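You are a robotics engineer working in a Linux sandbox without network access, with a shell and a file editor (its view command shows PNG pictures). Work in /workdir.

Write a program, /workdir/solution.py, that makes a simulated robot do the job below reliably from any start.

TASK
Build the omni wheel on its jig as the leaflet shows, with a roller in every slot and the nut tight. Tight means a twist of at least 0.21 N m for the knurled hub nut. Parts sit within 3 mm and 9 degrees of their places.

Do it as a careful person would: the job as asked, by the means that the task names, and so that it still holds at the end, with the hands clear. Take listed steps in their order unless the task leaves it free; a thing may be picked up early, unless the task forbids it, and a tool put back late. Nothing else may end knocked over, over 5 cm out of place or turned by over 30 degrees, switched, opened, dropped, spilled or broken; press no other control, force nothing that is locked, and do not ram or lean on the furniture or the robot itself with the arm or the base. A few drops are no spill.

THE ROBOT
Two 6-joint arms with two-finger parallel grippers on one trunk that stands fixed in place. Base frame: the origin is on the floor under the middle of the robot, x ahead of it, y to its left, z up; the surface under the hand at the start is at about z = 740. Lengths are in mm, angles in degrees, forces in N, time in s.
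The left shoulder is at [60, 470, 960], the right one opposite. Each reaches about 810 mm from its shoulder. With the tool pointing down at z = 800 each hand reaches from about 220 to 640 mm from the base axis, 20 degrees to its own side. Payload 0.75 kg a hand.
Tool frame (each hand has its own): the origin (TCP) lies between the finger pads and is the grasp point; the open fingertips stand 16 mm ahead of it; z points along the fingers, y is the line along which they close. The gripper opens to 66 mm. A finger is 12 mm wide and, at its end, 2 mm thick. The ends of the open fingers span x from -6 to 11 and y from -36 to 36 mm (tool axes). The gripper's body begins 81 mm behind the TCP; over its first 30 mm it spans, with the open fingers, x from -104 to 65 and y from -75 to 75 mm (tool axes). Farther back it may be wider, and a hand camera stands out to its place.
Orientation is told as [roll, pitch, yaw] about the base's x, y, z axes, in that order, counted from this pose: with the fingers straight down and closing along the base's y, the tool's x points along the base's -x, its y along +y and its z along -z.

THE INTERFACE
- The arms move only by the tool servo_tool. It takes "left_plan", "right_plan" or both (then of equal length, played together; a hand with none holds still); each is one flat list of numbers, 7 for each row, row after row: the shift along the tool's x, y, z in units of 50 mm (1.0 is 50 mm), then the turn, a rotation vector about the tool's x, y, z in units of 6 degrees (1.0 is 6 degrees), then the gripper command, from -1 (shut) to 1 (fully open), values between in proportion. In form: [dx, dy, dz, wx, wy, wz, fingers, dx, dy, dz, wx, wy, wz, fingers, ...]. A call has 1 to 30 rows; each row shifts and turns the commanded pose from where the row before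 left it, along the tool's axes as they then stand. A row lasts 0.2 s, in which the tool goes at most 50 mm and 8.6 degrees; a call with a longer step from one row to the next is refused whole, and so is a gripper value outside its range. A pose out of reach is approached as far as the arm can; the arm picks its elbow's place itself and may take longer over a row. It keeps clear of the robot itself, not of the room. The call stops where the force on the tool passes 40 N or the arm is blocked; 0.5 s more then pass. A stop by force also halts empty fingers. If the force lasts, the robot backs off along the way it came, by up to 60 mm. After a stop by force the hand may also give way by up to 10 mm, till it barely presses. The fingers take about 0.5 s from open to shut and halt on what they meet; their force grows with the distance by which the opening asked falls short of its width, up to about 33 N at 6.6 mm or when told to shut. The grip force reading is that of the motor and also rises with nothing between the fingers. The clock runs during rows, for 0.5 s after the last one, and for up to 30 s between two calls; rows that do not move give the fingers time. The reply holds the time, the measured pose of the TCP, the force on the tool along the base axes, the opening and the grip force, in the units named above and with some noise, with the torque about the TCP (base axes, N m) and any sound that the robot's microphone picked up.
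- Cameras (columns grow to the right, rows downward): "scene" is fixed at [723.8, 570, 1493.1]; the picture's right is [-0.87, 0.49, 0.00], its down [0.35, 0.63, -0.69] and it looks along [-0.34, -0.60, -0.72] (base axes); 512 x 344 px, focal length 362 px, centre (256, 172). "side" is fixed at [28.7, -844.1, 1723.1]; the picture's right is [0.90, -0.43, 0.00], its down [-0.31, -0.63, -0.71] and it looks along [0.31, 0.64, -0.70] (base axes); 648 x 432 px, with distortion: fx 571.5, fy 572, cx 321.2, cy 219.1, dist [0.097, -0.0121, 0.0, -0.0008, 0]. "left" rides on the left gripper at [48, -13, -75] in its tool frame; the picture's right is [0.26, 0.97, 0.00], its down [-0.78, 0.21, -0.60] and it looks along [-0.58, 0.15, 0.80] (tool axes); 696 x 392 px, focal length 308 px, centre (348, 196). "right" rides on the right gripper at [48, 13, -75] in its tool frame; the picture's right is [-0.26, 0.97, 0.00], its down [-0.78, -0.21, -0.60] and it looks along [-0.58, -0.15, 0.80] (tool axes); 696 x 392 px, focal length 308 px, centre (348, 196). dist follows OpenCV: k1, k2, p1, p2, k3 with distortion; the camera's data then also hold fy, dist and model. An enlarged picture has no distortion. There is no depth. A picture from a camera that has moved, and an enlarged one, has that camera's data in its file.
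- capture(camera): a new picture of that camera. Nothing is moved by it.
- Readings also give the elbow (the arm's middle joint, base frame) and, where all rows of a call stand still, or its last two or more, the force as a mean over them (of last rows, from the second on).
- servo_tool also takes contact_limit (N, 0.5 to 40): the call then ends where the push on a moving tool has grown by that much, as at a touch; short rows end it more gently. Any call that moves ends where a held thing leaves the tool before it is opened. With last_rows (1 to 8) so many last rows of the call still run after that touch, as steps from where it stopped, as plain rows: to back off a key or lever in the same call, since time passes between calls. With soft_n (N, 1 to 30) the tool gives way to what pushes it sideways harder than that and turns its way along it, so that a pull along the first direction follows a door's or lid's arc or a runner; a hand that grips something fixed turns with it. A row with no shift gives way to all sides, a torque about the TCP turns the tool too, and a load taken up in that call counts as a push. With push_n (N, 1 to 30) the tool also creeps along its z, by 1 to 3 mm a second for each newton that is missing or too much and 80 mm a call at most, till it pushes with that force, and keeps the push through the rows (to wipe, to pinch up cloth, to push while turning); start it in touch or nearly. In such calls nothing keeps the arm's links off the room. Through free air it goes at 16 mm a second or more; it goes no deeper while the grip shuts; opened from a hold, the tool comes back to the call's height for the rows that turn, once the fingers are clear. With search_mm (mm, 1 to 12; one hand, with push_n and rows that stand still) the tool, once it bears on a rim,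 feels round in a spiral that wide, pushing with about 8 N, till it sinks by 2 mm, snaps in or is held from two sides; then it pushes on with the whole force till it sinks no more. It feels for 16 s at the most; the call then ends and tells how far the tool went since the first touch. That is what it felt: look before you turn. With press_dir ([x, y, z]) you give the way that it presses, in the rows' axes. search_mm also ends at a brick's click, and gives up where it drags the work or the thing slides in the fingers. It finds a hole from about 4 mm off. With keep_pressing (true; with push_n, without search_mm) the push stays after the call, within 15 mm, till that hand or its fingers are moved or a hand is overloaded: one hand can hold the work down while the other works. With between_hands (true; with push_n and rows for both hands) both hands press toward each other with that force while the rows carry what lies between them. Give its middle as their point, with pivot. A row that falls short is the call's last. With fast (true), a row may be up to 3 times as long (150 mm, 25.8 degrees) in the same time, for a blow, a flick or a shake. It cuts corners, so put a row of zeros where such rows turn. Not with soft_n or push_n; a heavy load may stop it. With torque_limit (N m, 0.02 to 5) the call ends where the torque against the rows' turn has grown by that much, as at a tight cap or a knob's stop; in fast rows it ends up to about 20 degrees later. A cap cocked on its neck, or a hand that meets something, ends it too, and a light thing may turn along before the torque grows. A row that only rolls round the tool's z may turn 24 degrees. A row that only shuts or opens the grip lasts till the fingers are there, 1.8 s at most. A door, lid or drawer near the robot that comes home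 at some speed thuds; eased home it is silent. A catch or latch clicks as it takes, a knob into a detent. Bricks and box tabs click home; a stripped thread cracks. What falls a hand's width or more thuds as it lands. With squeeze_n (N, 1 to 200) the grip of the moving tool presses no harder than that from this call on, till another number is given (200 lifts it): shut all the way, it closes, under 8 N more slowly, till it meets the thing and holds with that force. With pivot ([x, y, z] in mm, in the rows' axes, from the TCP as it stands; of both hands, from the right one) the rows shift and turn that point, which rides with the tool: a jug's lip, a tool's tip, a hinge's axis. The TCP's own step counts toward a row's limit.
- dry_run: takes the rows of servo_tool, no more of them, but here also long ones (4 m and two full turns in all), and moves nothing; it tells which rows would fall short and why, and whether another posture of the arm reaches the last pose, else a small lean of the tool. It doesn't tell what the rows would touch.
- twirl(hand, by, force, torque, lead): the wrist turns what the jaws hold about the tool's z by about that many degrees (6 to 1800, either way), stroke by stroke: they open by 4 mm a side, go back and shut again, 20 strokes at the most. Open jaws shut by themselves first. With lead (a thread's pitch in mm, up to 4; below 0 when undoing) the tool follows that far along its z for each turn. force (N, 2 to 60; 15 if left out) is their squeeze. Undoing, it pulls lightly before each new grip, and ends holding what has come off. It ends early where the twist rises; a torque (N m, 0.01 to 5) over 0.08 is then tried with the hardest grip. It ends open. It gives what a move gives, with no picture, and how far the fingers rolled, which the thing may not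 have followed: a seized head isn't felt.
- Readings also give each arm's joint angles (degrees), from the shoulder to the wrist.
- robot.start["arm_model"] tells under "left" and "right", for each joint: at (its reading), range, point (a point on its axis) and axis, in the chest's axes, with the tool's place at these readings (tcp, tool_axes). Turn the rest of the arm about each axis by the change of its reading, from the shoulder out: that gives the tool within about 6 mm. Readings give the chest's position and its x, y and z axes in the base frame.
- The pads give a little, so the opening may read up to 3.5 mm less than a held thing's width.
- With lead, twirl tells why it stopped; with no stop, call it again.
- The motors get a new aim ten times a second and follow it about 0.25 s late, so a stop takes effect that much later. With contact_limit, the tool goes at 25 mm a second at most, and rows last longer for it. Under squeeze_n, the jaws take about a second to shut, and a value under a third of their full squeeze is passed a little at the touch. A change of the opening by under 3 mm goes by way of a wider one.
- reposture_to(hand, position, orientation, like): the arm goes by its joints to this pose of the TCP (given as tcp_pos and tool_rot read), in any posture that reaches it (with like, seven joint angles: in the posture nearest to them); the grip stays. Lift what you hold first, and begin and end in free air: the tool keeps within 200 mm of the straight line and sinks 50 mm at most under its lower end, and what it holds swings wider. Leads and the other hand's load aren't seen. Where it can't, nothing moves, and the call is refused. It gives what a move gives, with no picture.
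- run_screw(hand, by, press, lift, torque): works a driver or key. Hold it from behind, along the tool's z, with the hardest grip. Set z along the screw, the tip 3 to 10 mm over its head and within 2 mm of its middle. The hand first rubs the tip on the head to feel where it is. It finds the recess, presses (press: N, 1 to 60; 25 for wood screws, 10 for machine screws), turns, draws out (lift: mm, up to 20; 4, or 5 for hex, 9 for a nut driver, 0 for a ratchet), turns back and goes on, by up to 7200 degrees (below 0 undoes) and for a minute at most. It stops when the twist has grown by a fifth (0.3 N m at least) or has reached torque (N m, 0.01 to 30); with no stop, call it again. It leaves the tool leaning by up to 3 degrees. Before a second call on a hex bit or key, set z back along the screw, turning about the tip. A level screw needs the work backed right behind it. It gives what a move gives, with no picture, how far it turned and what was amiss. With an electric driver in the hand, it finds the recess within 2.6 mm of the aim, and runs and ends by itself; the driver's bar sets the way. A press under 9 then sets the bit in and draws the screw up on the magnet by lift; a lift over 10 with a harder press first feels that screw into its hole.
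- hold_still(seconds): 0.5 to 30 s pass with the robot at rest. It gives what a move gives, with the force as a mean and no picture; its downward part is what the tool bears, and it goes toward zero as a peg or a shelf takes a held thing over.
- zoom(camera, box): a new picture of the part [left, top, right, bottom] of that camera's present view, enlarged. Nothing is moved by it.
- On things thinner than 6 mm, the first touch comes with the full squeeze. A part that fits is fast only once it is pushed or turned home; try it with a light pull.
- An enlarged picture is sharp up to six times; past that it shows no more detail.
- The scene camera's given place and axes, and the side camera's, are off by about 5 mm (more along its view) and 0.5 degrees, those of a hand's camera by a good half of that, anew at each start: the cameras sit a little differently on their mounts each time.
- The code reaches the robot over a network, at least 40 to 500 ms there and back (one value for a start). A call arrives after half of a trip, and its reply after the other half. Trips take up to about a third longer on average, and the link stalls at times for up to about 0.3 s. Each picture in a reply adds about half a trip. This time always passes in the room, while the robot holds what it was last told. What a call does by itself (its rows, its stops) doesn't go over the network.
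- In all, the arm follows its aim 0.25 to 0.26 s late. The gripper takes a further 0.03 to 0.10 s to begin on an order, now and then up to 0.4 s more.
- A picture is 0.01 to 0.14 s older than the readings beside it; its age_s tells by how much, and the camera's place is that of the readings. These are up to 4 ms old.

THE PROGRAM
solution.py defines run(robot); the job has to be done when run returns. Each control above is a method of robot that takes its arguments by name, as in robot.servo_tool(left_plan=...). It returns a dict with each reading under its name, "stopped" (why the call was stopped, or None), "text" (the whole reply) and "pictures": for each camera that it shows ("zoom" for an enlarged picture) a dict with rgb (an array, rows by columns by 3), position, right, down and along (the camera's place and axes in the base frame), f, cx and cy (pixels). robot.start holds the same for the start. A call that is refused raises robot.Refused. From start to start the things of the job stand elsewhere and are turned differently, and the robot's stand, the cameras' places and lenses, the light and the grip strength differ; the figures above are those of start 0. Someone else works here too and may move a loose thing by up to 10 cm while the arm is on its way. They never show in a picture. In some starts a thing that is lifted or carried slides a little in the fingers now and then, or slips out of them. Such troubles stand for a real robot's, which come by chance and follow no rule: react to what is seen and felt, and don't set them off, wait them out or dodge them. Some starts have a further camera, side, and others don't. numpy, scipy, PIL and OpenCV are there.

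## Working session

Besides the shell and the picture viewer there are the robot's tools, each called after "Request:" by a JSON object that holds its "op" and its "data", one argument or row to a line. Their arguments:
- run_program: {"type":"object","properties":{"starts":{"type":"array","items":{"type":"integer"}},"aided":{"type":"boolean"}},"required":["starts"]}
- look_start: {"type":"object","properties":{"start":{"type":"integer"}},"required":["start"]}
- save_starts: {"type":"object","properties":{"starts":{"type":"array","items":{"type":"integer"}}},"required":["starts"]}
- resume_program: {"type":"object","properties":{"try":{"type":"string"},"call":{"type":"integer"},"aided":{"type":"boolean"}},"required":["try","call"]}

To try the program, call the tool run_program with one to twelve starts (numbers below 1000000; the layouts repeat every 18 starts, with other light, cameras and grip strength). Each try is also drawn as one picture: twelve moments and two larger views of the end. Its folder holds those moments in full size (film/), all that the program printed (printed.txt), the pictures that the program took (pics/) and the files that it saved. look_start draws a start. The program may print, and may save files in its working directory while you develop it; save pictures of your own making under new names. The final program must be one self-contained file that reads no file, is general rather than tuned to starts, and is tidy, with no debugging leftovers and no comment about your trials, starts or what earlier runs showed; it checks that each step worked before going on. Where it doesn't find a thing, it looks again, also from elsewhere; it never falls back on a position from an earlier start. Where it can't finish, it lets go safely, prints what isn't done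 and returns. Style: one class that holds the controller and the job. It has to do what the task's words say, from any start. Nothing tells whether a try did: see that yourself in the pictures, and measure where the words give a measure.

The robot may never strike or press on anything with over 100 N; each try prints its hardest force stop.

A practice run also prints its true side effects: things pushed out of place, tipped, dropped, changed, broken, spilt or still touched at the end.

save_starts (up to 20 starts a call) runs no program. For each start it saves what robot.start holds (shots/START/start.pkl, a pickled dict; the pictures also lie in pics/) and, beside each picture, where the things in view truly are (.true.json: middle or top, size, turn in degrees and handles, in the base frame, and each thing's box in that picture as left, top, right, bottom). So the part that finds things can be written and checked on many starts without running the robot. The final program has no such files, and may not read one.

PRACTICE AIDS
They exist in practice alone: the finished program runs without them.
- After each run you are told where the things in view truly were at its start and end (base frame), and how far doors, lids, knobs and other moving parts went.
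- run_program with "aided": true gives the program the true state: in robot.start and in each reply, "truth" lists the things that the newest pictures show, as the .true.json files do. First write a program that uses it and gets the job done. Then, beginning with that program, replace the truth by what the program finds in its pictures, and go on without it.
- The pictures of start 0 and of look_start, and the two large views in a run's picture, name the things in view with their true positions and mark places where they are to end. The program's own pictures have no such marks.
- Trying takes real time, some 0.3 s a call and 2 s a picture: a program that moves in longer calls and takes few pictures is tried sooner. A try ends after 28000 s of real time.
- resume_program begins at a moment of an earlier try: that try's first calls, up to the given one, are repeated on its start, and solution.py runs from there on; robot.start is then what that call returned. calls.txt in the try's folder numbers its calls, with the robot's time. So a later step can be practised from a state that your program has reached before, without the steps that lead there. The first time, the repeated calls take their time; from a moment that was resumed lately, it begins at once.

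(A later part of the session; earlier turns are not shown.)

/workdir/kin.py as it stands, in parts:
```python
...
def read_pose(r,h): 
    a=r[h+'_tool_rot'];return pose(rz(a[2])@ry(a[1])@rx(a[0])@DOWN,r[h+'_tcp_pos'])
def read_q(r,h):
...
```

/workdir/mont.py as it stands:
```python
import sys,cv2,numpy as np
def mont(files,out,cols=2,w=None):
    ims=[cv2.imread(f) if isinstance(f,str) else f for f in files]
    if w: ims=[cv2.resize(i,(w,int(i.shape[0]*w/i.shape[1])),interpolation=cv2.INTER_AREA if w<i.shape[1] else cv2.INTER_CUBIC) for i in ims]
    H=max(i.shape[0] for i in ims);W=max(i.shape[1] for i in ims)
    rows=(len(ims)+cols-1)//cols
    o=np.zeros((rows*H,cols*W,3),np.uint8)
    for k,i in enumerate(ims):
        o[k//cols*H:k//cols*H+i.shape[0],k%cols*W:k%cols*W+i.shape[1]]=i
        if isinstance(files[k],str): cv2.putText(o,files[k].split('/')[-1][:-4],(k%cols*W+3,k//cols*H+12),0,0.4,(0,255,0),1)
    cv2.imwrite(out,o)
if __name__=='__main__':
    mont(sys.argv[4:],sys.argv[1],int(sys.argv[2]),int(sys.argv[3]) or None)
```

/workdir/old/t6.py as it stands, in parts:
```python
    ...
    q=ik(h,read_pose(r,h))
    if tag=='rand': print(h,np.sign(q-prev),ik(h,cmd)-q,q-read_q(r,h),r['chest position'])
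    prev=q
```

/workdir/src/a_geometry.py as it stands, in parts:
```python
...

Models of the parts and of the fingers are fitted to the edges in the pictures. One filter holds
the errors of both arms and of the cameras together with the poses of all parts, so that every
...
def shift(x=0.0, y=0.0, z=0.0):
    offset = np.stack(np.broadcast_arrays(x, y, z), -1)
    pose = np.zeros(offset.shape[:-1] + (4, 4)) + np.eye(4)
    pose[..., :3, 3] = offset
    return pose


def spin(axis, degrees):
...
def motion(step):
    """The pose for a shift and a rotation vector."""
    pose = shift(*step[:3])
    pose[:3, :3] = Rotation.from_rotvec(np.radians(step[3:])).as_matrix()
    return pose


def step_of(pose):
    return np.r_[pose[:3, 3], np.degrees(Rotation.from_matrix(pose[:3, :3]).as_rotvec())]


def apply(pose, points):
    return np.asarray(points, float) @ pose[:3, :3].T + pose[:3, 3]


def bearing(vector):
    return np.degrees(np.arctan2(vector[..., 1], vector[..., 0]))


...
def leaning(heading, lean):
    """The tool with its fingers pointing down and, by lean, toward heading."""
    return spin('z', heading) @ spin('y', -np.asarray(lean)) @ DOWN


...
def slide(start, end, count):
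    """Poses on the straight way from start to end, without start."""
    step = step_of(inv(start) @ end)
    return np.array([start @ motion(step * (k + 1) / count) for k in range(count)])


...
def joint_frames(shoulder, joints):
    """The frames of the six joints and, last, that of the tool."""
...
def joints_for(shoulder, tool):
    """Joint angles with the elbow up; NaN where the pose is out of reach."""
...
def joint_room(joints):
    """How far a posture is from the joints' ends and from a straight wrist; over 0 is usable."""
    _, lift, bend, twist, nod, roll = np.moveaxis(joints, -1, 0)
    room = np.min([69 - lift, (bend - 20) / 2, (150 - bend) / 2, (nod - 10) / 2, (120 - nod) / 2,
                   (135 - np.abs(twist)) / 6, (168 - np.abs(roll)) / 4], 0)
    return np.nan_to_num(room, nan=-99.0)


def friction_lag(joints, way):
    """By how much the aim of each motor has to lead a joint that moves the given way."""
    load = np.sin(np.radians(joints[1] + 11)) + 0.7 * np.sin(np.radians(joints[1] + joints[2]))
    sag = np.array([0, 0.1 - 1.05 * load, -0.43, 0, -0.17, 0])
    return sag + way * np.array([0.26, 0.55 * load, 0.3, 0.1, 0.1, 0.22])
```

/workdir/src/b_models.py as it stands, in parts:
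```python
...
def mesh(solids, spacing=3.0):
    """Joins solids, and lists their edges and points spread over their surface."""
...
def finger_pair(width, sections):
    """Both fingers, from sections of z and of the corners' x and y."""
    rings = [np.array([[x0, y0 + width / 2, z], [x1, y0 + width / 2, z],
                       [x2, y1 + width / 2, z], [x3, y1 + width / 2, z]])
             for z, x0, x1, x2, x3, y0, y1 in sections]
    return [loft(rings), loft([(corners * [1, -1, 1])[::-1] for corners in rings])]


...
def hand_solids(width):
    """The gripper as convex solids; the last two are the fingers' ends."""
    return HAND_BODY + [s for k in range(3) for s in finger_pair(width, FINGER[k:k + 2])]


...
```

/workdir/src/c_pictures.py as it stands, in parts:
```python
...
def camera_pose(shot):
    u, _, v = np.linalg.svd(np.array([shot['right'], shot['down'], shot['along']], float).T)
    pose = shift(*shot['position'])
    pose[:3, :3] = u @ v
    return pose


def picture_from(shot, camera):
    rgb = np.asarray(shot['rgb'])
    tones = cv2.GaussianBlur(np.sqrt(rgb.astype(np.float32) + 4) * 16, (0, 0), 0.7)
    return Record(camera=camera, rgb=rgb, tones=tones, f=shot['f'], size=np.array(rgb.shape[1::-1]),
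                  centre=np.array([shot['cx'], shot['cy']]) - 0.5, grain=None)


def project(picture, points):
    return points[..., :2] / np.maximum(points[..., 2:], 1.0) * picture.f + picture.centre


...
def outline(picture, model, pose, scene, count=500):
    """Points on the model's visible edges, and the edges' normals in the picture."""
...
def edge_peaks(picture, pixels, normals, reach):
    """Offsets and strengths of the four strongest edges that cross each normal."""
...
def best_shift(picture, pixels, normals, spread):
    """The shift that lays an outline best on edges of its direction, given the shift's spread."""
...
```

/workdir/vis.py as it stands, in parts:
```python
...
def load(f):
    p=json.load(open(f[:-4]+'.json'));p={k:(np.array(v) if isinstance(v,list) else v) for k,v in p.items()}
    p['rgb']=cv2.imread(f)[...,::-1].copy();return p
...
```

```bash
cd /workdir && cat > src/d_filter.py <<'EOF'


# ------------------------------------------------------------------------------------- the robot

TABLE_HEIGHT = 740.0
ARM_SPREAD = np.array([1.2, 1.5, 1.5, 2.5, 2.0, 2.5])
HAND_SPREAD = np.array([0.7, 0.7, 0.7, 0.22, 0.22, 0.22])
RELUCTANCE = np.array([0.025, 0.03, 0.05, 0.08, 0.06, 0.12])


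class WheelBuilder:
    """The controller of both arms, the estimate of the scene, and the job."""

    Setback = type('Setback', (Exception,), {'__doc__': 'A step did not work and may be tried anew.'})

    def __init__(self, robot):
        self.robot = robot
        self.models = {kind: mesh(about.solids) for kind, about in KINDS.items()}
        self.frames, self.state, self.cov = {}, np.zeros(0), np.zeros((0, 0))
        self.things, self.arms, self.lenses, self.table_colour = {}, {}, {}, {}
        start = robot.start
        for hand in HANDS:
            shoulder = np.round(start['chest position']) + SHOULDER[hand]
            tool = self.read_tool(start, hand)
            self.arms[hand] = Record(
                shoulder=shoulder, joints=joints_for(shoulder, tool), aim=tool, way=np.zeros(6),
                trim=np.zeros((3, 6)), grip=1.0, width=start[hand + '_width'], load=None,
                mount=inv(tool) @ camera_pose(start['pictures'][hand]))
            self.attach(hand + ' arm', None, shift(), ARM_SPREAD)
            self.attach(hand, hand + ' arm', shift(), HAND_SPREAD)
            self.attach(hand + ' camera', hand, self.arms[hand].mount, [3, 3, 4.5, 0.35, 0.35, 0.35])
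        self.attach('scene camera', None, camera_pose(start['pictures']['scene']), [6, 6, 10, 0.6, 0.6, 0.6])
        self.attach('table', None, shift(500, 0, TABLE_HEIGHT), [0, 0, 4, 0.2, 0.2, 0])
        for camera in HANDS + ('scene',):
            self.lenses[camera] = picture_from(start['pictures'][camera], camera)
        self.update_poses()

    # --------------------------------------------------------------------------------- the filter

    def attach(self, name, parent, pivot, spread, rest=shift()):
        """Starts a frame's estimate anew: parent, then pivot, then an unknown motion, then rest."""
        if name in self.frames:
            at = self.frames[name].at
        else:
            at = slice(len(self.state), len(self.state) + 6)
            self.state, self.cov = np.pad(self.state, (0, 6)), np.pad(self.cov, (0, 6))
        self.frames[name] = Record(parent=parent, pivot=pivot, rest=rest, at=at)
        self.state[at] = self.cov[at, :] = self.cov[:, at] = 0
        self.cov[at, at] = np.diag(np.maximum(spread, 0.02) ** 2)

    def update_poses(self):
        """Each frame's pose, and how it shifts and turns about the origin with the state."""
        self.pose, self.lever = {None: shift()}, {None: np.zeros((6, len(self.state)))}

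        def visit(name):
            if name in self.pose:
                return
            frame = self.frames[name]
            visit(frame.parent)
            lever = self.lever[frame.parent].copy()
            if name.endswith(' arm'):
                arm = self.arms[name.split()[0]]
                *joints, pose = joint_frames(arm.shoulder, arm.joints + self.state[frame.at])
                axes = np.radians([f[:3, 'xyz'.index(axis)] for f, axis in zip(joints, JOINT_AXES)])
                lever[:, frame.at] = np.c_[np.cross([f[:3, 3] for f in joints], axes), axes].T
            else:
                pivot = self.pose[frame.parent] @ frame.pivot
                moved = pivot @ motion(self.state[frame.at])
                axes = np.radians(pivot[:3, :3].T)
                lever[:3, frame.at] = np.r_[pivot[:3, :3].T, np.cross(moved[:3, 3], axes)].T
                lever[3:, frame.at][:, 3:] = axes.T
                pose = moved @ frame.rest
            self.pose[name], self.lever[name] = pose, lever

        for name in self.frames:
            visit(name)

    def relative_lever(self, name, other):
        """How name moves against other with the state: the shift of its origin, and its turn."""
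        lever = self.lever[name] - self.lever[other]
        lever[:3] += np.cross(lever[3:].T, self.pose[name][:3, 3]).T
        return lever

    def doubt(self, name, other):
        """The largest standard deviation of name's place against other."""
        lever = self.relative_lever(name, other)[:3]
        return np.sqrt(np.linalg.eigvalsh(lever @ self.cov @ lever.T).max())

    def snapshot(self):
        return self.state.copy(), self.cov.copy(), dict(self.frames)

    def restore(self, snapshot):
        self.state, self.cov, self.frames = snapshot[0].copy(), snapshot[1].copy(), dict(snapshot[2])
        self.update_poses()

    def set_joints(self, hand, tool):
        """Takes a new reading; the part of the hand's error that is local fades as the arm moves."""
        arm, at = self.arms[hand], self.frames[hand].at
        joints = joints_for(arm.shoulder, tool)
        keep = np.exp(-np.abs(joints - arm.joints).max() / 50)
        arm.joints = joints
        self.state[at] *= keep
        self.cov[at, :] *= keep
        self.cov[:, at] *= keep
        self.cov[at, at] += np.diag(HAND_SPREAD ** 2) * (1 - keep ** 2)

    # --------------------------------------------------------------------------------- looking

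    def look(self, camera, point=None, radius=0.0):
        """A picture enlarged on a ball about point, or of the whole view."""
        lens = self.lenses[camera]
        low, size = np.zeros(2), lens.size.astype(float)
        if point is not None:
            local = apply(inv(self.pose[camera + ' camera']), point)
            size = size * np.clip(2 * radius * lens.f / max(local[2], 30) / size[1], 1 / 5.5, 1)
            low = np.clip(project(lens, local) - size / 2, 0, lens.size - size)
        box = [int(round(value)) for value in (*low, *(low + size))]
        shot = self.robot.zoom(camera=camera, box=box)['pictures']['zoom']
        if camera in HANDS:
            self.set_joints(camera, camera_pose(shot) @ inv(self.arms[camera].mount))
            self.update_poses()
        return picture_from(shot, camera)

    def model_of(self, name):
        if name in HANDS:
            return mesh(finger_pair(self.arms[name].width, FINGER[2:]), spacing=20)
        return self.models[self.things[name].kind]

    def scene_for(self, picture, names=()):
        """All that may hide something, in the camera's frame; hands that aren't fitted hide more."""
        view = inv(self.pose[picture.camera + ' camera'])
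        scene = [(self.model_of(name), view @ self.pose[name]) for name in self.things]
        for hand, arm in self.arms.items():
            solids = hand_solids(arm.width)[len(HAND_BODY) * (hand == picture.camera):]
            scene.append((mesh(solids, spacing=50), view @ self.pose[hand]))
        return scene

    def trace(self, pictures, names, count=500):
        """The outlines that the named things should show in the pictures."""
        traces = []
        for picture in pictures:
            scene, view = self.scene_for(picture), inv(self.pose[picture.camera + ' camera'])
            for name in names:
                points, normals = outline(picture, self.model_of(name), view @ self.pose[name], scene, count)
                if len(points) >= 8:
                    traces.append(Record(picture=picture, name=name, points=points, normals=normals))
        return traces

    def pixels_of(self, trace, normals):
        """Where the points show, and how far they go along normals as their thing moves."""
        camera, pose = self.pose[trace.picture.camera + ' camera'], self.pose[trace.name]
        world = apply(pose, trace.points)
        local = apply(inv(camera), world)
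        slope = np.c_[normals, -(normals * local[:, :2]).sum(1) / local[:, 2]]
        slope = slope * (trace.picture.f / local[:, 2:]) @ camera[:3, :3].T
        return project(trace.picture, local), np.c_[slope, np.cross(world - pose[:3, 3], slope)]

    def absorb(self, prior, findings):
        """One step of the filter; findings are (trace, slopes, misses, weights)."""
        state, information = prior
        pull, information = information @ (state - self.state), information.copy()
        for trace, slopes, misses, weights in findings:
            camera = trace.picture.camera + ' camera'
            sight = self.pose[trace.name][:3, 3] - self.pose[camera][:3, 3]
            size = 25 if trace.name in HANDS else self.model_of(trace.name).radius
            floor = np.diag([0.1 ** 2] * 3 + [(0.12 / size) ** 2] * 3)
            floor[:3, :3] += np.outer(sight, sight) * (0.08 / size) ** 2
            normal = slopes.T @ (slopes * weights[:, None])
            damping = inv(np.eye(6) + normal @ floor)
            lever = self.relative_lever(trace.name, camera)
            information += lever.T @ damping @ normal @ lever
            pull += lever.T @ damping @ slopes.T @ (weights * misses)
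        cov = inv(information)
        self.cov = (cov + cov.T) / 2
        self.state = self.state + self.cov @ pull
        self.update_poses()

    def fit(self, pictures, names, rounds=(4, 3, 2.2, 1.6, 1.1, 0.8)):
        """Fits the named things to the pictures' edges; gives the share of each outline found."""
        self.update_poses()
        prior, goals = (self.state.copy(), inv(self.cov)), []
        for name in names:
            for picture in pictures:
                goals += self.seek(picture, name)
                for _ in range(2 * bool(goals)):
                    self.absorb(prior, [self.goal_finding(*goal) for goal in goals])
        shares = {}
        for k, spread in enumerate(rounds):
            if k % 2 == 0:
                traces = self.trace(pictures, names)
            findings, hits = [], {name: [] for name in names}
            for trace in traces:
                pixels, slopes = self.pixels_of(trace, trace.normals)
                offsets, strengths = edge_peaks(trace.picture, pixels, trace.normals, int(3 * spread + 2))
                odds = np.minimum(strengths, 25) * np.exp(-0.5 * (offsets / (1.5 * spread)) ** 2)
                best = np.arange(len(odds)), odds.argmax(1)
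                misses = offsets[best]
                weights = odds[best] / (odds.sum(1) + 3) / (spread ** 2 + misses ** 2) / 4
                findings.append((trace, slopes, misses, weights))
                hits[trace.name] += list((np.abs(misses) < 1.2) & (strengths[best] > 0))
            self.absorb(prior, findings)
            shares = {name: np.sum(hit) / max(len(hit), 30) for name, hit in hits.items()}
        return shares

    def seek(self, picture, name):
        """Where in the picture a thing is, if that is too uncertain for a direct fit."""
        goals = []
        for trace in self.trace([picture], [name], count=120):
            count = len(trace.points)
            slopes = [self.pixels_of(trace, np.tile(axis, (count, 1)))[1].mean(0) for axis in np.eye(2)]
            lever = np.array(slopes) @ self.relative_lever(name, picture.camera + ' camera')
            spread = lever @ self.cov @ lever.T + np.eye(2)
            if np.diag(spread).max() > 3 ** 2:
                pixels = self.pixels_of(trace, trace.normals)[0]
                goals.append((trace, pixels + best_shift(picture, pixels, trace.normals, spread)[0]))
        return goals

    def goal_finding(self, trace, goal):
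        count = len(goal)
        across, down = [self.pixels_of(trace, np.tile(axis, (count, 1))) for axis in np.eye(2)]
        return trace, np.r_[across[1], down[1]], (goal - across[0]).T.ravel(), np.full(2 * count, 0.25 / count)
EOF
cat > src/e_motion.py <<'EOF'

    # --------------------------------------------------------------------------------- moving

    @staticmethod
    def read_tool(reply, hand):
        roll, pitch, yaw = reply[hand + '_tool_rot']
        return shift(*reply[hand + '_tcp_pos']) @ spin('z', yaw) @ spin('y', pitch) @ spin('x', roll) @ DOWN

    def note(self, reply):
        self.reply = reply
        for hand, arm in self.arms.items():
            self.set_joints(hand, self.read_tool(reply, hand))
            arm.width = reply[hand + '_width']
        self.update_poses()

    def readings_for(self, hand, tools):
        """The joint readings at which the hand truly has these poses."""
        local = motion(self.state[self.frames[hand].at])
        return joints_for(self.arms[hand].shoulder, tools @ inv(local)) - self.state[self.frames[hand + ' arm'].at]

    def tools_for(self, hand, joints):
        joints = joints + self.state[self.frames[hand + ' arm'].at]
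        return joint_frames(self.arms[hand].shoulder, joints)[-1] @ motion(self.state[self.frames[hand].at])

    def reposture(self, hand, tool):
        """Goes to a pose in free air by the robot's own means, after which the aim is known exactly."""
        angles = Rotation.from_matrix((tool @ DOWN)[:3, :3]).as_euler('xyz', degrees=True)
        self.note(self.robot.reposture_to(hand=hand, position=tool[:3, 3].tolist(), orientation=angles.tolist()))
        self.arms[hand].aim, self.arms[hand].way = tool, np.zeros(6)

    def send(self, hand, aims, **options):
        """Plays commanded poses as rows; gives why the robot stopped, if it did."""
        arm, rows = self.arms[hand], []
        for aim in aims:
            step = step_of(inv(arm.aim) @ aim)
            for pose in slide(arm.aim, aim, int(max(norm(step[:3]) / 45, norm(step[3:]) / 8)) + 1):
                rows.append([*step_of(inv(arm.aim) @ pose) / [50, 50, 50, 6, 6, 6], arm.grip])
                arm.aim = pose
        for first in range(0, len(rows), 30):
            plan = {hand + '_plan': np.ravel(rows[first:first + 30]).tolist()}
            self.note(self.robot.servo_tool(**plan, **options))
            if self.reply['stopped']:
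                arm.aim, arm.way = self.read_tool(self.reply, hand), np.zeros(6)
                return self.reply['stopped']
        return None

    def drive(self, hand, path, rest=1, learn=True, **options):
        """Leads the joints through path, one posture a row, making up for sag and friction."""
        arm = self.arms[hand]
        if not np.isfinite(path).all():
            raise self.Setback(f'the {hand} hand cannot reach there')

        def aim_for(joints):
            return joints + friction_lag(joints, arm.way) + arm.trim[arm.way.astype(int) + 1, np.arange(6)]

        aims, mark = [], arm.joints
        for joints in path:
            moving = np.abs(joints - mark) > RELUCTANCE
            way = np.where(moving, np.sign(joints - mark), arm.way)
            reverses, arm.way = (way != arm.way).any(), way
            if reverses and not aims:
                aims.append(aim_for(arm.joints))
            mark = np.where(moving, joints, mark)
            aims.append(aim_for(joints))
        stopped = self.send(hand, joint_frames(arm.shoulder, np.array(aims + aims[-1:] * rest))[-1], **options)
        if stopped:
            raise self.Setback(f'the {hand} arm was stopped: {stopped}')
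        if learn:
            miss = np.clip(path[-1] - arm.joints, -0.6, 0.6)
            arm.trim += miss * np.where(np.arange(-1, 2)[:, None] == arm.way, 0.65, 0.3)

    def straight(self, hand, goal, stride=8.0, **options):
        step = step_of(inv(self.pose[hand]) @ goal)
        count = int(max(norm(step[:3]) / stride, norm(step[3:]) / 4)) + 1
        self.drive(hand, self.readings_for(hand, slide(self.pose[hand], goal, count)), **options)

    def settle(self, hand, goal, within=0.5, point=(3, 0, 12), tries=7):
        """Corrects the hand's pose until a point of it is that close sideways; gives the miss."""
        for left in range(tries, -1, -1):
            miss = apply(goal, point) - apply(self.pose[hand], point)
            turn = norm(step_of(inv(self.pose[hand]) @ goal)[3:])
            miss = max(norm(miss[:2]), abs(miss[2]) / 1.6, turn)
            if miss < within or not left:
                return miss
            self.straight(hand, goal)

    def set_fingers(self, hand, width, squeeze=200):
        """Opens the fingers to width, or with a width of 0 shuts them with the given force."""
        arm = self.arms[hand]
        arm.grip = float(np.clip(2 * width / FULLY_OPEN - 1, -1, 1))
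        self.send(hand, [arm.aim] * (2 if width else 5), squeeze_n=squeeze)
EOF
cat > dev.py <<'EOF'
"""development helpers: build core.py, overlays"""
import glob,sys,os,pickle,time
def build():
    s=''.join(open(f).read() for f in sorted(glob.glob('/workdir/src/*.py')))
    open('/workdir/core.py','w').write(s);return s
if __name__=='__main__': build()
EOF
cat > dbg.py <<'EOF'
from core import *
import pickle,time,os
np.set_printoptions(precision=2,suppress=True,linewidth=190)
def overlay(b,pic,names,scale=1,text=''):
    im=cv2.resize(pic.rgb[...,::-1],None,fx=scale,fy=scale,interpolation=cv2.INTER_CUBIC)
    for t in b.trace([pic],names,400):
        for u in (b.pixels_of(t,t.normals)[0]+0.5)*scale-0.5:
            cv2.circle(im,(int(round(u[0]*8)),int(round(u[1]*8))),5,(255,0,255) if t.name in HANDS else (0,255,0),-1,cv2.LINE_AA,3)
    cv2.putText(im,text,(3,im.shape[0]-6),0,0.45,(0,0,0),3);cv2.putText(im,text,(3,im.shape[0]-6),0,0.45,(255,255,255),1)
    return im
class Recorder:
    """wraps the robot: counts calls and keeps every reply"""
    def __init__(s,robot): s.r=robot;s.start=robot.start;s.Refused=robot.Refused;s.n=0;s.log=[];s.truth=robot.start.get('truth')
    def __getattr__(s,k):
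        f=getattr(s.r,k)
        def g(**a):
            s.n+=1;r=f(**a)
            if r.get('truth'): s.truth=r['truth']
            s.log.append((s.n,k,a,r));return r
        return g
EOF
python3 dev.py && cat > solution.py <<'EOF'
import sys;sys.path.insert(0,'/workdir')
from dbg import *
def run(robot):
    R=Recorder(robot);b=WheelBuilder(R);rng=np.random.default_rng(3);S={'right':1,'left':-1};out=[];shots=[]
    home={h:shift(300,-330*S[h],1000)@leaning(30*S[h],0) for h in HANDS}
    def go(h,T):
        q0,q1=b.arms[h].joints,b.readings_for(h,T);n=int(np.abs((q1-q0)/[3,3,4,6,6,7]).max())+2
        t=np.linspace(0,1,n+1)[1:,None];t=t*t*(3-2*t)*0.5+t*0.5
        b.drive(h,q0+(q1-q0)*t,rest=2)
    for h in HANDS: b.reposture(h,home[h])
    b.look('scene')
    for h in HANDS:
        for P,az,th in (((330,-250,1000),0,0),((400,-300,1000),0,0),((430,-130,1000),10,5),((270,-110,1000),0,0)):
            go(h,shift(P[0],P[1]*S[h],P[2])@leaning(az*S[h],th));b.look(h)
        n=0
        while n<5:
            P=np.array([rng.uniform(480,600),-S[h]*rng.uniform(-20,100),rng.uniform(860,900)])
            T=shift(*P)@leaning(bearing(P-b.arms[h].shoulder)+rng.uniform(-30,30),rng.uniform(25,45))@spin('z',rng.uniform(-60,60))
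            if joint_room(b.readings_for(h,T))<3: continue
            n+=1;go(h,T);E=[]
            for k in range(4):
                E.append(apply(T,(3,0,12))-apply(b.pose[h],(3,0,12)));b.straight(h,T)
            for k in range(3):
                T=shift(z=-4)@T;b.straight(h,T,2.5);E.append(apply(T,(3,0,12))-apply(b.pose[h],(3,0,12)))
            T=shift(*rng.normal(0,1.2,3))@T
            for k in range(3):
                b.straight(h,T);E.append(apply(T,(3,0,12))-apply(b.pose[h],(3,0,12)))
            out.append(E)
        go(h,home[h])
    pickle.dump((R.start,R.log,np.array(out),{h:b.arms[h].trim for h in HANDS}),open('log.pkl','wb'))
EOF
```

```text
(no output)
```

Request:
{"op": "run_program", "data": {
  "starts": [18,20,23,27],
  "aided": true
}}

```text
start 18: the program ran to its end; ended at 222 s after 131 calls; force stops 0; side effects: none; picture: runs/010_start18/film.png
truly, at the start (base frame, mm): hexagon hub middle [530.0, -151.0, 773.0], turned -61.0 degrees; slotted plate middle [632.0, 239.0, 748.0], turned -87.0 degrees; spoked plate middle [648.0, -215.0, 750.0], turned -104.0 degrees; clamp collar middle [387.0, 38.0, 744.0], turned -128.0 degrees; rubber roller middle [393.0, 314.0, 756.0], turned -130.0 degrees; rubber roller middle [363.0, 277.0, 756.0], turned -130.0 degrees; rubber roller middle [332.0, 240.0, 756.0], turned -130.0 degrees; rubber roller middle [437.0, 278.0, 756.0], turned -130.0 degrees; rubber roller middle [406.0, 241.0, 756.0], turned -130.0 degrees; rubber roller middle [375.0, 204.0, 756.0], turned -130.0 degrees; rubber roller middle [445.0, -241.0, 756.0], turned -116.0 degrees; rubber roller middle [424.0, -285.0, 756.0], turned -116.0 degrees; rubber roller middle [403.0, -328.0, 756.0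], turned -116.0 degrees; rubber roller middle [495.0, -266.0, 756.0], turned -116.0 degrees; rubber roller middle [474.0, -309.0, 756.0], turned -116.0 degrees; rubber roller middle [454.0, -352.0, 756.0], turned -116.0 degrees
truly, at the end (base frame, mm): hexagon hub middle [530.0, -151.0, 773.0], turned -61.0 degrees; slotted plate middle [632.0, 239.0, 748.0], turned -87.0 degrees; spoked plate middle [648.0, -215.0, 750.0], turned -104.0 degrees; clamp collar middle [387.0, 38.0, 744.0], turned -128.0 degrees; rubber roller middle [393.0, 314.0, 756.0], turned -130.0 degrees; rubber roller middle [363.0, 277.0, 756.0], turned -130.0 degrees; rubber roller middle [332.0, 240.0, 756.0], turned -130.0 degrees; rubber roller middle [437.0, 278.0, 756.0], turned -130.0 degrees; rubber roller middle [406.0, 241.0, 756.0], turned -130.0 degrees; rubber roller middle [375.0, 204.0, 756.0], turned -130.0 degrees; rubber roller middle [445.0, -241.0, 756.0], turned -116.0 degrees; rubber roller middle [424.0, -285.0, 756.0], turned -116.0 degrees; rubber roller middle [403.0, -328.0, 756.0], turned -116.0 degrees; rubber roller middle [495.0, -266.0, 756.0], turned -116.0 degrees; rubber roller middle [474.0, -309.0, 756.0], turned -116.0 degrees; rubber roller middle [454.0, -352.0, 756.0], turned -116.0 degrees

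start 20: the program ran to its end; ended at 228 s after 131 calls; force stops 0; side effects: none; picture: runs/010_start20/film.png
truly, at the start (base frame, mm): hexagon hub middle [441.0, -31.0, 773.0], turned -80.0 degrees; slotted plate middle [631.0, 217.0, 748.0], turned -84.0 degrees; spoked plate middle [643.0, -184.0, 750.0], turned -96.0 degrees; clamp collar middle [415.0, 30.0, 744.0], turned -108.0 degrees; rubber roller middle [431.0, 313.0, 756.0], turned -109.0 degrees; rubber roller middle [416.0, 267.0, 756.0], turned -109.0 degrees; rubber roller middle [401.0, 222.0, 756.0], turned -109.0 degrees; rubber roller middle [484.0, 295.0, 756.0], turned -109.0 degrees; rubber roller middle [469.0, 249.0, 756.0], turned -109.0 degrees; rubber roller middle [454.0, 204.0, 756.0], turned -109.0 degrees; rubber roller middle [391.0, -257.0, 756.0], turned -67.0 degrees; rubber roller middle [410.0, -301.0, 756.0], turned -67.0 degrees; rubber roller middle [429.0, -345.0, 756.0], turned -67.0 degrees; rubber roller middle [443.0, -235.0, 756.0], turned -67.0 degrees; rubber roller middle [461.0, -279.0, 756.0], turned -67.0 degrees; rubber roller middle [480.0, -323.0, 756.0], turned -67.0 degrees
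truly, at the end (base frame, mm): hexagon hub middle [441.0, -31.0, 773.0], turned -80.0 degrees; slotted plate middle [631.0, 217.0, 748.0], turned -84.0 degrees; spoked plate middle [643.0, -184.0, 750.0], turned -96.0 degrees; clamp collar middle [415.0, 30.0, 744.0], turned -108.0 degrees; rubber roller middle [431.0, 313.0, 756.0], turned -109.0 degrees; rubber roller middle [416.0, 267.0, 756.0], turned -109.0 degrees; rubber roller middle [401.0, 222.0, 756.0], turned -109.0 degrees; rubber roller middle [484.0, 295.0, 756.0], turned -109.0 degrees; rubber roller middle [469.0, 249.0, 756.0], turned -109.0 degrees; rubber roller middle [454.0, 204.0, 756.0], turned -109.0 degrees; rubber roller middle [391.0, -257.0, 756.0], turned -67.0 degrees; rubber roller middle [410.0, -301.0, 756.0], turned -67.0 degrees; rubber roller middle [429.0, -345.0, 756.0], turned -67.0 degrees; rubber roller middle [443.0, -235.0, 756.0], turned -67.0 degrees; rubber roller middle [461.0, -279.0, 756.0], turned -67.0 degrees; rubber roller middle [480.0, -323.0, 756.0], turned -67.0 degrees

start 23: the program ran to its end; ended at 238 s after 131 calls; force stops 0; side effects: none; picture: runs/010_start23/film.png
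truly, at the start (base frame, mm): hexagon hub middle [501.0, -119.0, 773.0], turned -101.0 degrees; slotted plate middle [638.0, 230.0, 748.0], turned -52.0 degrees; spoked plate middle [632.0, -215.0, 750.0], turned -72.0 degrees; clamp collar middle [419.0, 104.0, 744.0], turned -65.0 degrees; rubber roller middle [433.0, 307.0, 756.0], turned -105.0 degrees; rubber roller middle [420.0, 261.0, 756.0], turned -105.0 degrees; rubber roller middle [408.0, 215.0, 756.0], turned -105.0 degrees; rubber roller middle [487.0, 292.0, 756.0], turned -105.0 degrees; rubber roller middle [474.0, 246.0, 756.0], turned -105.0 degrees; rubber roller middle [462.0, 200.0, 756.0], turned -105.0 degrees; rubber roller middle [400.0, -203.0, 756.0], turned -107.0 degrees; rubber roller middle [386.0, -249.0, 756.0], turned -107.0 degrees; rubber roller middle [372.0, -295.0, 756.0], turned -107.0 degrees; rubber roller middle [453.0, -219.0, 756.0], turned -107.0 degrees; rubber roller middle [439.0, -265.0, 756.0], turned -107.0 degrees; rubber roller middle [425.0, -311.0, 756.0], turned -107.0 degrees
truly, at the end (base frame, mm): hexagon hub middle [501.0, -119.0, 773.0], turned -101.0 degrees; slotted plate middle [638.0, 230.0, 748.0], turned -52.0 degrees; spoked plate middle [632.0, -215.0, 750.0], turned -72.0 degrees; clamp collar middle [419.0, 104.0, 744.0], turned -65.0 degrees; rubber roller middle [433.0, 307.0, 756.0], turned -105.0 degrees; rubber roller middle [420.0, 261.0, 756.0], turned -105.0 degrees; rubber roller middle [408.0, 215.0, 756.0], turned -105.0 degrees; rubber roller middle [487.0, 292.0, 756.0], turned -105.0 degrees; rubber roller middle [474.0, 246.0, 756.0], turned -105.0 degrees; rubber roller middle [462.0, 200.0, 756.0], turned -105.0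 degrees; rubber roller middle [400.0, -203.0, 756.0], turned -107.0 degrees; rubber roller middle [386.0, -249.0, 756.0], turned -107.0 degrees; rubber roller middle [372.0, -295.0, 756.0], turned -107.0 degrees; rubber roller middle [453.0, -219.0, 756.0], turned -107.0 degrees; rubber roller middle [439.0, -265.0, 756.0], turned -107.0 degrees; rubber roller middle [425.0, -311.0, 756.0], turned -107.0 degrees

start 27: the program ran to its end; ended at 203 s after 131 calls; force stops 0; side effects: none; picture: runs/010_start27/film.png
truly, at the start (base frame, mm): hexagon hub middle [445.0, -134.0, 773.0], turned -99.0 degrees; slotted plate middle [630.0, 224.0, 748.0], turned -69.0 degrees; spoked plate middle [621.0, -146.0, 750.0], turned -83.0 degrees; clamp collar middle [524.0, 92.0, 744.0], turned -101.0 degrees; rubber roller middle [443.0, 348.0, 756.0], turned -112.0 degrees; rubber roller middle [425.0, 304.0, 756.0], turned -112.0 degrees; rubber roller middle [407.0, 260.0, 756.0], turned -112.0 degrees; rubber roller middle [495.0, 327.0, 756.0], turned -112.0 degrees; rubber roller middle [477.0, 283.0, 756.0], turned -112.0 degrees; rubber roller middle [459.0, 238.0, 756.0], turned -112.0 degrees; rubber roller middle [451.0, -225.0, 756.0], turned -106.0 degrees; rubber roller middle [438.0, -271.0, 756.0], turned -106.0 degrees; rubber roller middle [425.0, -317.0, 756.0], turned -106.0 degrees; rubber roller middle [505.0, -240.0, 756.0], turned -106.0 degrees; rubber roller middle [492.0, -286.0, 756.0], turned -106.0 degrees; rubber roller middle [479.0, -332.0, 756.0], turned -106.0 degrees
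truly, at the end (base frame, mm): hexagon hub middle [445.0, -134.0, 773.0], turned -99.0 degrees; slotted plate middle [630.0, 224.0, 748.0], turned -69.0 degrees; spoked plate middle [621.0, -146.0, 750.0], turned -83.0 degrees; clamp collar middle [524.0, 92.0, 744.0], turned -101.0 degrees; rubber roller middle [443.0, 348.0, 756.0], turned -112.0 degrees; rubber roller middle [425.0, 304.0, 756.0], turned -112.0 degrees; rubber roller middle [407.0, 260.0, 756.0], turned -112.0 degrees; rubber roller middle [495.0, 327.0, 756.0], turned -112.0 degrees; rubber roller middle [477.0, 283.0, 756.0], turned -112.0 degrees; rubber roller middle [459.0, 238.0, 756.0], turned -112.0 degrees; rubber roller middle [451.0, -225.0, 756.0], turned -106.0 degrees; rubber roller middle [438.0, -271.0, 756.0], turned -106.0 degrees; rubber roller middle [425.0, -317.0, 756.0], turned -106.0 degrees; rubber roller middle [505.0, -240.0, 756.0], turned -106.0 degrees; rubber roller middle [492.0, -286.0, 756.0], turned -106.0 degrees; rubber roller middle [479.0, -332.0, 756.0], turned -106.0 degrees
```

```bash
cd /workdir && cat > t1.py <<'EOF'
from dbg import *
from mont import mont
A=[];o=[]
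for sn in (18,20,23,27):
    st,log,out,trim=pickle.load(open(f'runs/010_start{sn}/log.pkl','rb'));A.append(out)
    if sn==18: print(trim);print(st['truth'][:1],st['truth'][5] )
    if sn==20: o=[r['pictures']['zoom']['rgb'][...,::-1] for n,k,a,r in log if k=='zoom']
A=np.concatenate(A);h=norm(A[...,:2],axis=2)
print('median',np.median(h,0));print('90%',np.percentile(h,90,0));print('z',A[...,2].mean(0),A[...,2].std(0))
mont(o,'v/a.png',3,600)
EOF
python3 t1.py
```

```text
{'right': array([[-0.02, -0.01, -0.36,  0.23,  0.32,  0.05],
       [-0.01, -0.01, -0.16,  0.17,  0.21, -0.05],
       [-0.01, -0.01, -0.14,  0.31,  0.34, -0.21]]), 'left': array([[-0.1 ,  0.11, -0.38,  0.21,  0.08, -0.23],
       [-0.06,  0.12, -0.14,  0.1 ,  0.02, -0.13],
       [-0.09,  0.26, -0.08,  0.3 , -0.01, -0.18]])}
[{'name': 'hexagon hub', 'centre': [530.0, -151.0, 773.0], 'size': [32.0, 28.0, 67.0], 'yaw': -61.0, 'tilt': 0, 'foot_top_z': [740.0, 807.0]}] {'name': 'rubber roller', 'centre': [363.0, 277.0, 756.0], 'size': [22.0, 20.0, 20.0], 'yaw': -130.0, 'tilt': 4, 'foot_top_z': [745.0, 766.0]}
median [1.05 0.96 0.86 0.99 0.81 0.95 1.1  1.02 0.94 0.82]
90% [2.11 1.48 1.39 1.57 2.17 1.86 1.68 1.71 1.45 1.62]
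z [ 0.83  0.    0.05  0.13 -0.23 -0.21  0.16  0.58 -0.01 -0.67] [1.48 1.27 1.05 1.96 2.6  1.89 1.44 1.4  1.46 1.53]
```

View /workdir/v/a.png

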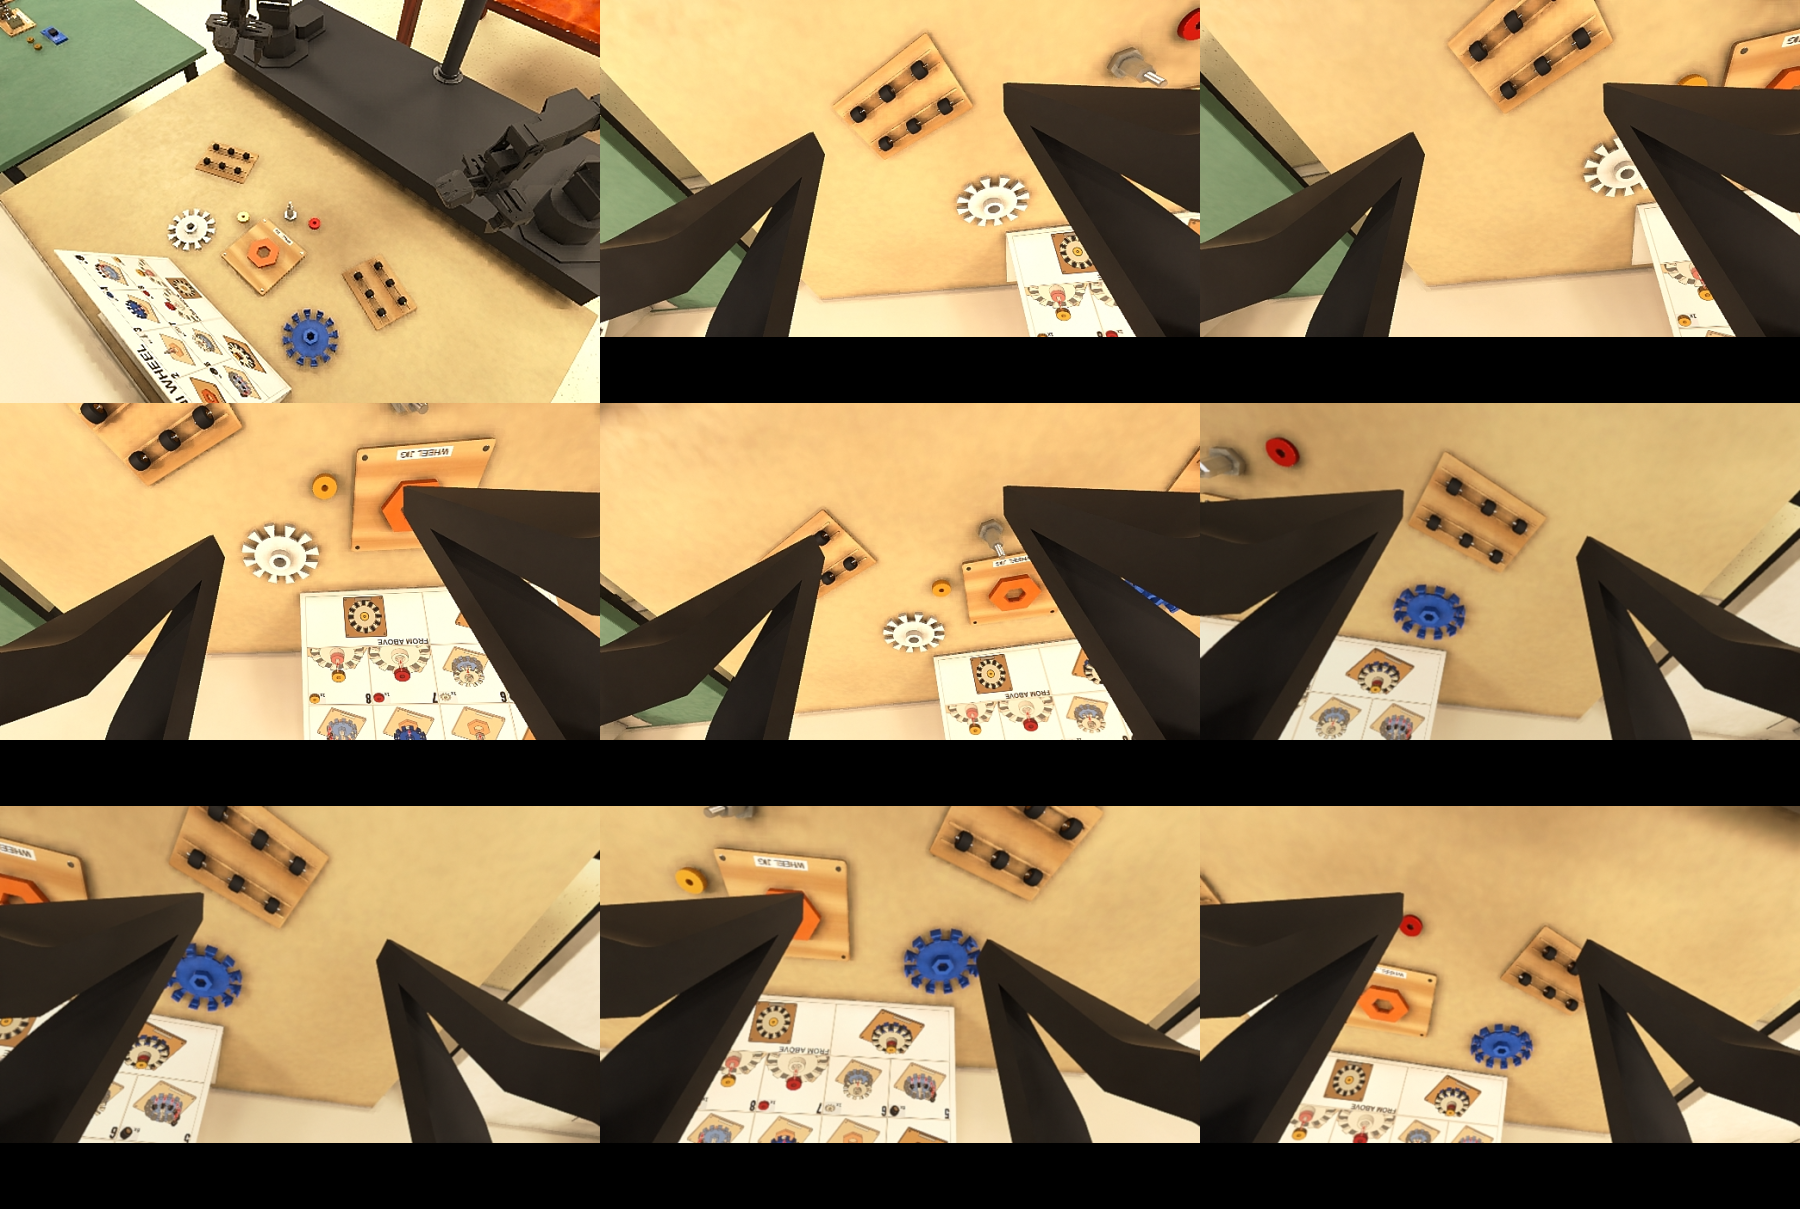

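```bash
cd /workdir && cat > t1.py <<'EOF'
from dbg import *
def series(run):
    st,log=pickle.load(open(f'runs/{run}/log.pkl','rb'))[:2];aim={};S=[]
    sh={h:np.array([0,0,960.])+SHOULDER[h] for h in HANDS}
    for n,k,a,r in log:
        if k=='reposture_to':
            o=a['orientation'];aim[a['hand']]=shift(*a['position'])@spin('z',o[2])@spin('y',o[1])@spin('x',o[0])@DOWN
        if k=='servo_tool':
            h='left' if 'left_plan' in a else 'right';P=np.reshape(a[h+'_plan'],(-1,7))
            for row in P: aim[h]=aim[h]@motion(row[:6]*[50,50,50,6,6,6])
            T=WheelBuilder.read_tool(r,h);S.append((h,len(P),joints_for(sh[h],aim[h]),joints_for(sh[h],T),r['time_s'],T,aim[h]))
    return S
if __name__=='__main__':
  S=series('010_start18')
  for a,b in list(zip(S[:-1],S[1:]))[4:38]:
    print(b[1],'daim',(b[2]-a[2]).clip(-9,9),'dq',(b[3]-a[3]).clip(-9,9),'lag',b[2]-b[3])
EOF
python3 t1.py
```

```text
3 daim [ 0.56  0.05 -0.13 -0.18 -0.08  0.01] dq [ 0.03  0.15 -0.31  0.09 -0.04 -0.28] lag [ 0.41 -0.62 -0.91 -0.2  -0.33 -0.02]
3 daim [ 0.08 -1.66  0.78 -0.12 -0.05  0.67] dq [ 0.01  0.01 -0.11 -0.01  0.1   0.03] lag [ 0.48 -2.29 -0.02 -0.31 -0.48  0.63]
2 daim [ 0.07 -0.05  0.15 -0.11 -0.11  0.17] dq [ 0.19 -0.08  0.14 -0.11 -0.08  0.23] lag [ 0.37 -2.26 -0.02 -0.31 -0.51  0.57]
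3 daim [-0.56  0.    0.05 -0.04 -0.06  0.02] dq [-0.01 -0.17  0.66 -0.33 -0.75  0.46] lag [-0.18 -2.09 -0.62 -0.02  0.17  0.14]
4 daim [-0.04  1.93 -0.62  0.38 -0.14 -0.76] dq [-0.01  0.15  0.14  0.37 -0.33 -0.35] lag [-0.21 -0.31 -1.38 -0.01  0.36 -0.27]
5 daim [-0.03  0.4   0.11 -0.02 -0.52 -0.12] dq [-0.04  0.79 -0.43 -0.14 -0.1  -0.25] lag [-0.2  -0.7  -0.84  0.11 -0.06 -0.15]
4 daim [-0.   -1.52  1.19  0.09 -0.63  0.01] dq [-0.02  0.02  0.1   0.24  0.03 -0.18] lag [-0.19 -2.24  0.24 -0.03 -0.72  0.04]
3 daim [ 0.72 -0.41  1.3  -0.28 -0.93  0.69] dq [ 0.27 -0.3   1.51 -0.23 -1.04  0.42] lag [ 0.26 -2.35  0.03 -0.09 -0.62  0.31]
3 daim [-0.58 -0.09  0.03  0.03 -0.13 -0.02] dq [ 0.01 -0.12  0.24 -0.29 -0.3   0.12] lag [-0.32 -2.32 -0.19  0.24 -0.45  0.18]
3 daim [-0.07 -0.02 -0.87  0.23  0.53 -0.41] dq [-0.09 -0.07 -0.22  0.24  0.34 -0.14] lag [-0.3  -2.27 -0.84  0.23 -0.26 -0.08]
12 daim [ 0.8 -6.5  9.  -9.  -9.   9. ] dq [ 0.25 -6.72  9.   -9.   -9.    9.  ] lag [ 0.26 -2.05 -0.24 -0.12 -0.29  0.58]
3 daim [-0.    1.53 -0.77 -0.18  0.46  0.23] dq [-0.    0.05 -0.09  0.28  0.3   0.13] lag [ 0.25 -0.58 -0.92 -0.58 -0.13  0.68]
2 daim [-0.    0.   -0.02 -0.36 -0.03  0.15] dq [ 0.01 -0.01 -0.15 -0.7   0.19  0.55] lag [ 0.24 -0.57 -0.8  -0.24 -0.35  0.28]
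3 daim [-0.01  0.01  0.74  0.38 -0.35 -0.61] dq [ 0.01  0.09  0.17 -0.07 -0.34 -0.03] lag [ 0.21 -0.65 -0.23  0.2  -0.36 -0.3 ]
3 daim [-0.56 -1.52 -0.68  0.14  0.23 -0.19] dq [-0.04 -0.07  0.02  0.1   0.22 -0.24] lag [-0.3  -2.1  -0.93  0.25 -0.35 -0.25]
4 daim [ 0.01  1.81  0.83 -0.03 -0.75  0.1 ] dq [-0.06  0.22  0.18  0.16 -0.69  0.04] lag [-0.24 -0.51 -0.28  0.06 -0.4  -0.19]
4 daim [ 0.56  0.42  0.17 -0.56 -0.53  0.67] dq [ 0.03  0.49  0.02 -0.6  -0.45  0.54] lag [ 0.29 -0.58 -0.13  0.1  -0.47 -0.07]
4 daim [ 0.03  0.34  0.28  0.32 -0.58 -0.49] dq [ 0.12  0.35  0.22 -0.24 -0.68  0.3 ] lag [ 0.2  -0.59 -0.07  0.66 -0.36 -0.85]
3 daim [ 0.04  0.03  0.05  0.18  0.14 -0.18] dq [ 0.02  0.02  0.15  0.32  0.05 -0.15] lag [ 0.21 -0.58 -0.17  0.52 -0.27 -0.88]
3 daim [-0.01  0.   -0.76  0.01  0.01 -0.14] dq [-0.02 -0.02  0.07  0.4  -0.32 -0.41] lag [ 0.23 -0.56 -1.    0.14  0.05 -0.62]
3 daim [ 0.01  0.01 -0.09 -0.51  0.22  0.7 ] dq [ 0.01  0.02 -0.02 -0.01 -0.    0.02] lag [ 0.23 -0.57 -1.07 -0.36  0.27  0.07]
19 daim [-9.  9. -9.  9.  9. -9.] dq [-9.  9. -9.  9.  9. -9.] lag [-0.28 -0.41 -1.45  0.51  0.   -0.23]
3 daim [-0.01  0.19 -0.27  0.23 -0.39  0.76] dq [-0.04  0.15 -0.16  0.34 -0.28  0.34] lag [-0.25 -0.37 -1.55  0.41 -0.1   0.19]
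3 daim [ 0.51  0.09 -0.16  0.01  0.33  0.04] dq [ 0.03  0.19  0.04 -0.07 -0.35  0.08] lag [ 0.24 -0.47 -1.76  0.49  0.58  0.15]
3 daim [ 0.   -1.97 -0.19  0.06  0.31 -0.01] dq [ 0.02 -0.82 -0.28  0.26  0.8  -0.05] lag [ 0.22 -1.62 -1.67  0.29  0.09  0.19]
4 daim [-0.01  2.12 -0.01 -0.6  -0.51  0.02] dq [-0.01  0.72 -0.37 -0.21 -0.77  0.  ] lag [ 0.21 -0.21 -1.32 -0.1   0.35  0.22]
6 daim [-0.01  0.2   1.71  0.62 -0.29 -0.74] dq [ 0.04  0.73  1.2   0.24  0.45 -0.44] lag [ 0.17 -0.74 -0.81  0.28 -0.39 -0.08]
5 daim [-0.5  -1.73  0.16  0.06 -0.94 -0.06] dq [-0.13 -0.32  0.22  0.21 -1.48 -0.09] lag [-0.2  -2.15 -0.87  0.13  0.15 -0.06]
4 daim [ 0.49  1.76  0.26 -0.   -0.33 -0.15] dq [-0.01  0.48 -0.33 -0.1   0.27 -0.07] lag [ 0.31 -0.87 -0.29  0.22 -0.45 -0.14]
3 daim [ 0.13 -1.68 -0.09 -0.49  0.08  0.64] dq [ 0.12 -0.78  1.34 -0.32 -1.14  0.2 ] lag [ 0.31 -1.77 -1.72  0.05  0.77  0.3 ]
3 daim [ 0.02  1.61 -1.18  0.47  0.58 -0.  ] dq [ 0.05  0.09 -1.13  0.48  1.04  0.11] lag [ 0.29 -0.24 -1.77  0.04  0.31  0.18]
3 daim [-0.01  0.25 -0.08 -0.38  0.01 -0.08] dq [ 0.01  0.22 -0.36 -0.26 -0.12 -0.01] lag [ 0.26 -0.22 -1.49 -0.08  0.44  0.11]
20 daim [ 6.39 -5.73  6.25 -9.   -9.    9.  ] dq [ 6.39 -3.89  5.8  -9.   -9.    9.  ] lag [ 0.26 -2.06 -1.03 -0.14 -0.18  0.11]
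3 daim [-0.01 -0.21 -0.81 -0.03 -0.22 -0.03] dq [ 0.03 -0.13 -0.68  0.01 -0.14  0.07] lag [ 0.21 -2.14 -1.17 -0.17 -0.25  0.02]
```

```bash
cd /workdir && cat > solution.py <<'EOF'
import sys;sys.path.insert(0,'/workdir')
from dbg import *
def run(robot):
    R=Recorder(robot);b=WheelBuilder(R);h='right';arm=b.arms[h];out={}
    P=np.array([540,-20,870.]);T=shift(*P)@leaning(bearing(P-arm.shoulder)+10,35)
    b.reposture(h,T);q0=joints_for(arm.shoulder,T);F=lambda q:joint_frames(arm.shoulder,q)[-1]
    away=F(q0+[1,-3,-1.5,1.5,1.5,1.5])
    def rec(k): out.setdefault(k,[]).append(np.r_[q0-arm.joints,b.pose[h][:3,3]-P])
    for i in range(6):
        b.send(h,[away,away,away,away,T,T,T]);rec('1row')
    for i in range(6):
        b.send(h,[away,away,away,away]+list(slide(away,T,8))+[T,T]);rec('8rows')
    for i in range(6):
        b.send(h,[away,away,away,away]+[away@motion(step_of(inv(away)@T)*t) for t in (0.6,0.85,0.95,0.98,0.99,1,1)]);rec('ease')
    for i in range(6):
        b.send(h,[away,away]);b.reposture(h,T);rec('repo');t=b.reply['time_s']
    for i in range(4):
        b.reposture(h,T);rec('repo same')
    print(b.reply['time_s']-t)
    for i in range(6):
        b.send(h,[shift(z=0.02*(i%2))@T]);rec('tiny')
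    for i in range(8):
        b.send(h,[T@spin('z',0.3*(i%2*2-1))]);rec('roll')
    for k,v in out.items(): print(k);print(np.array(v))
EOF
```

```text
(no output)
```

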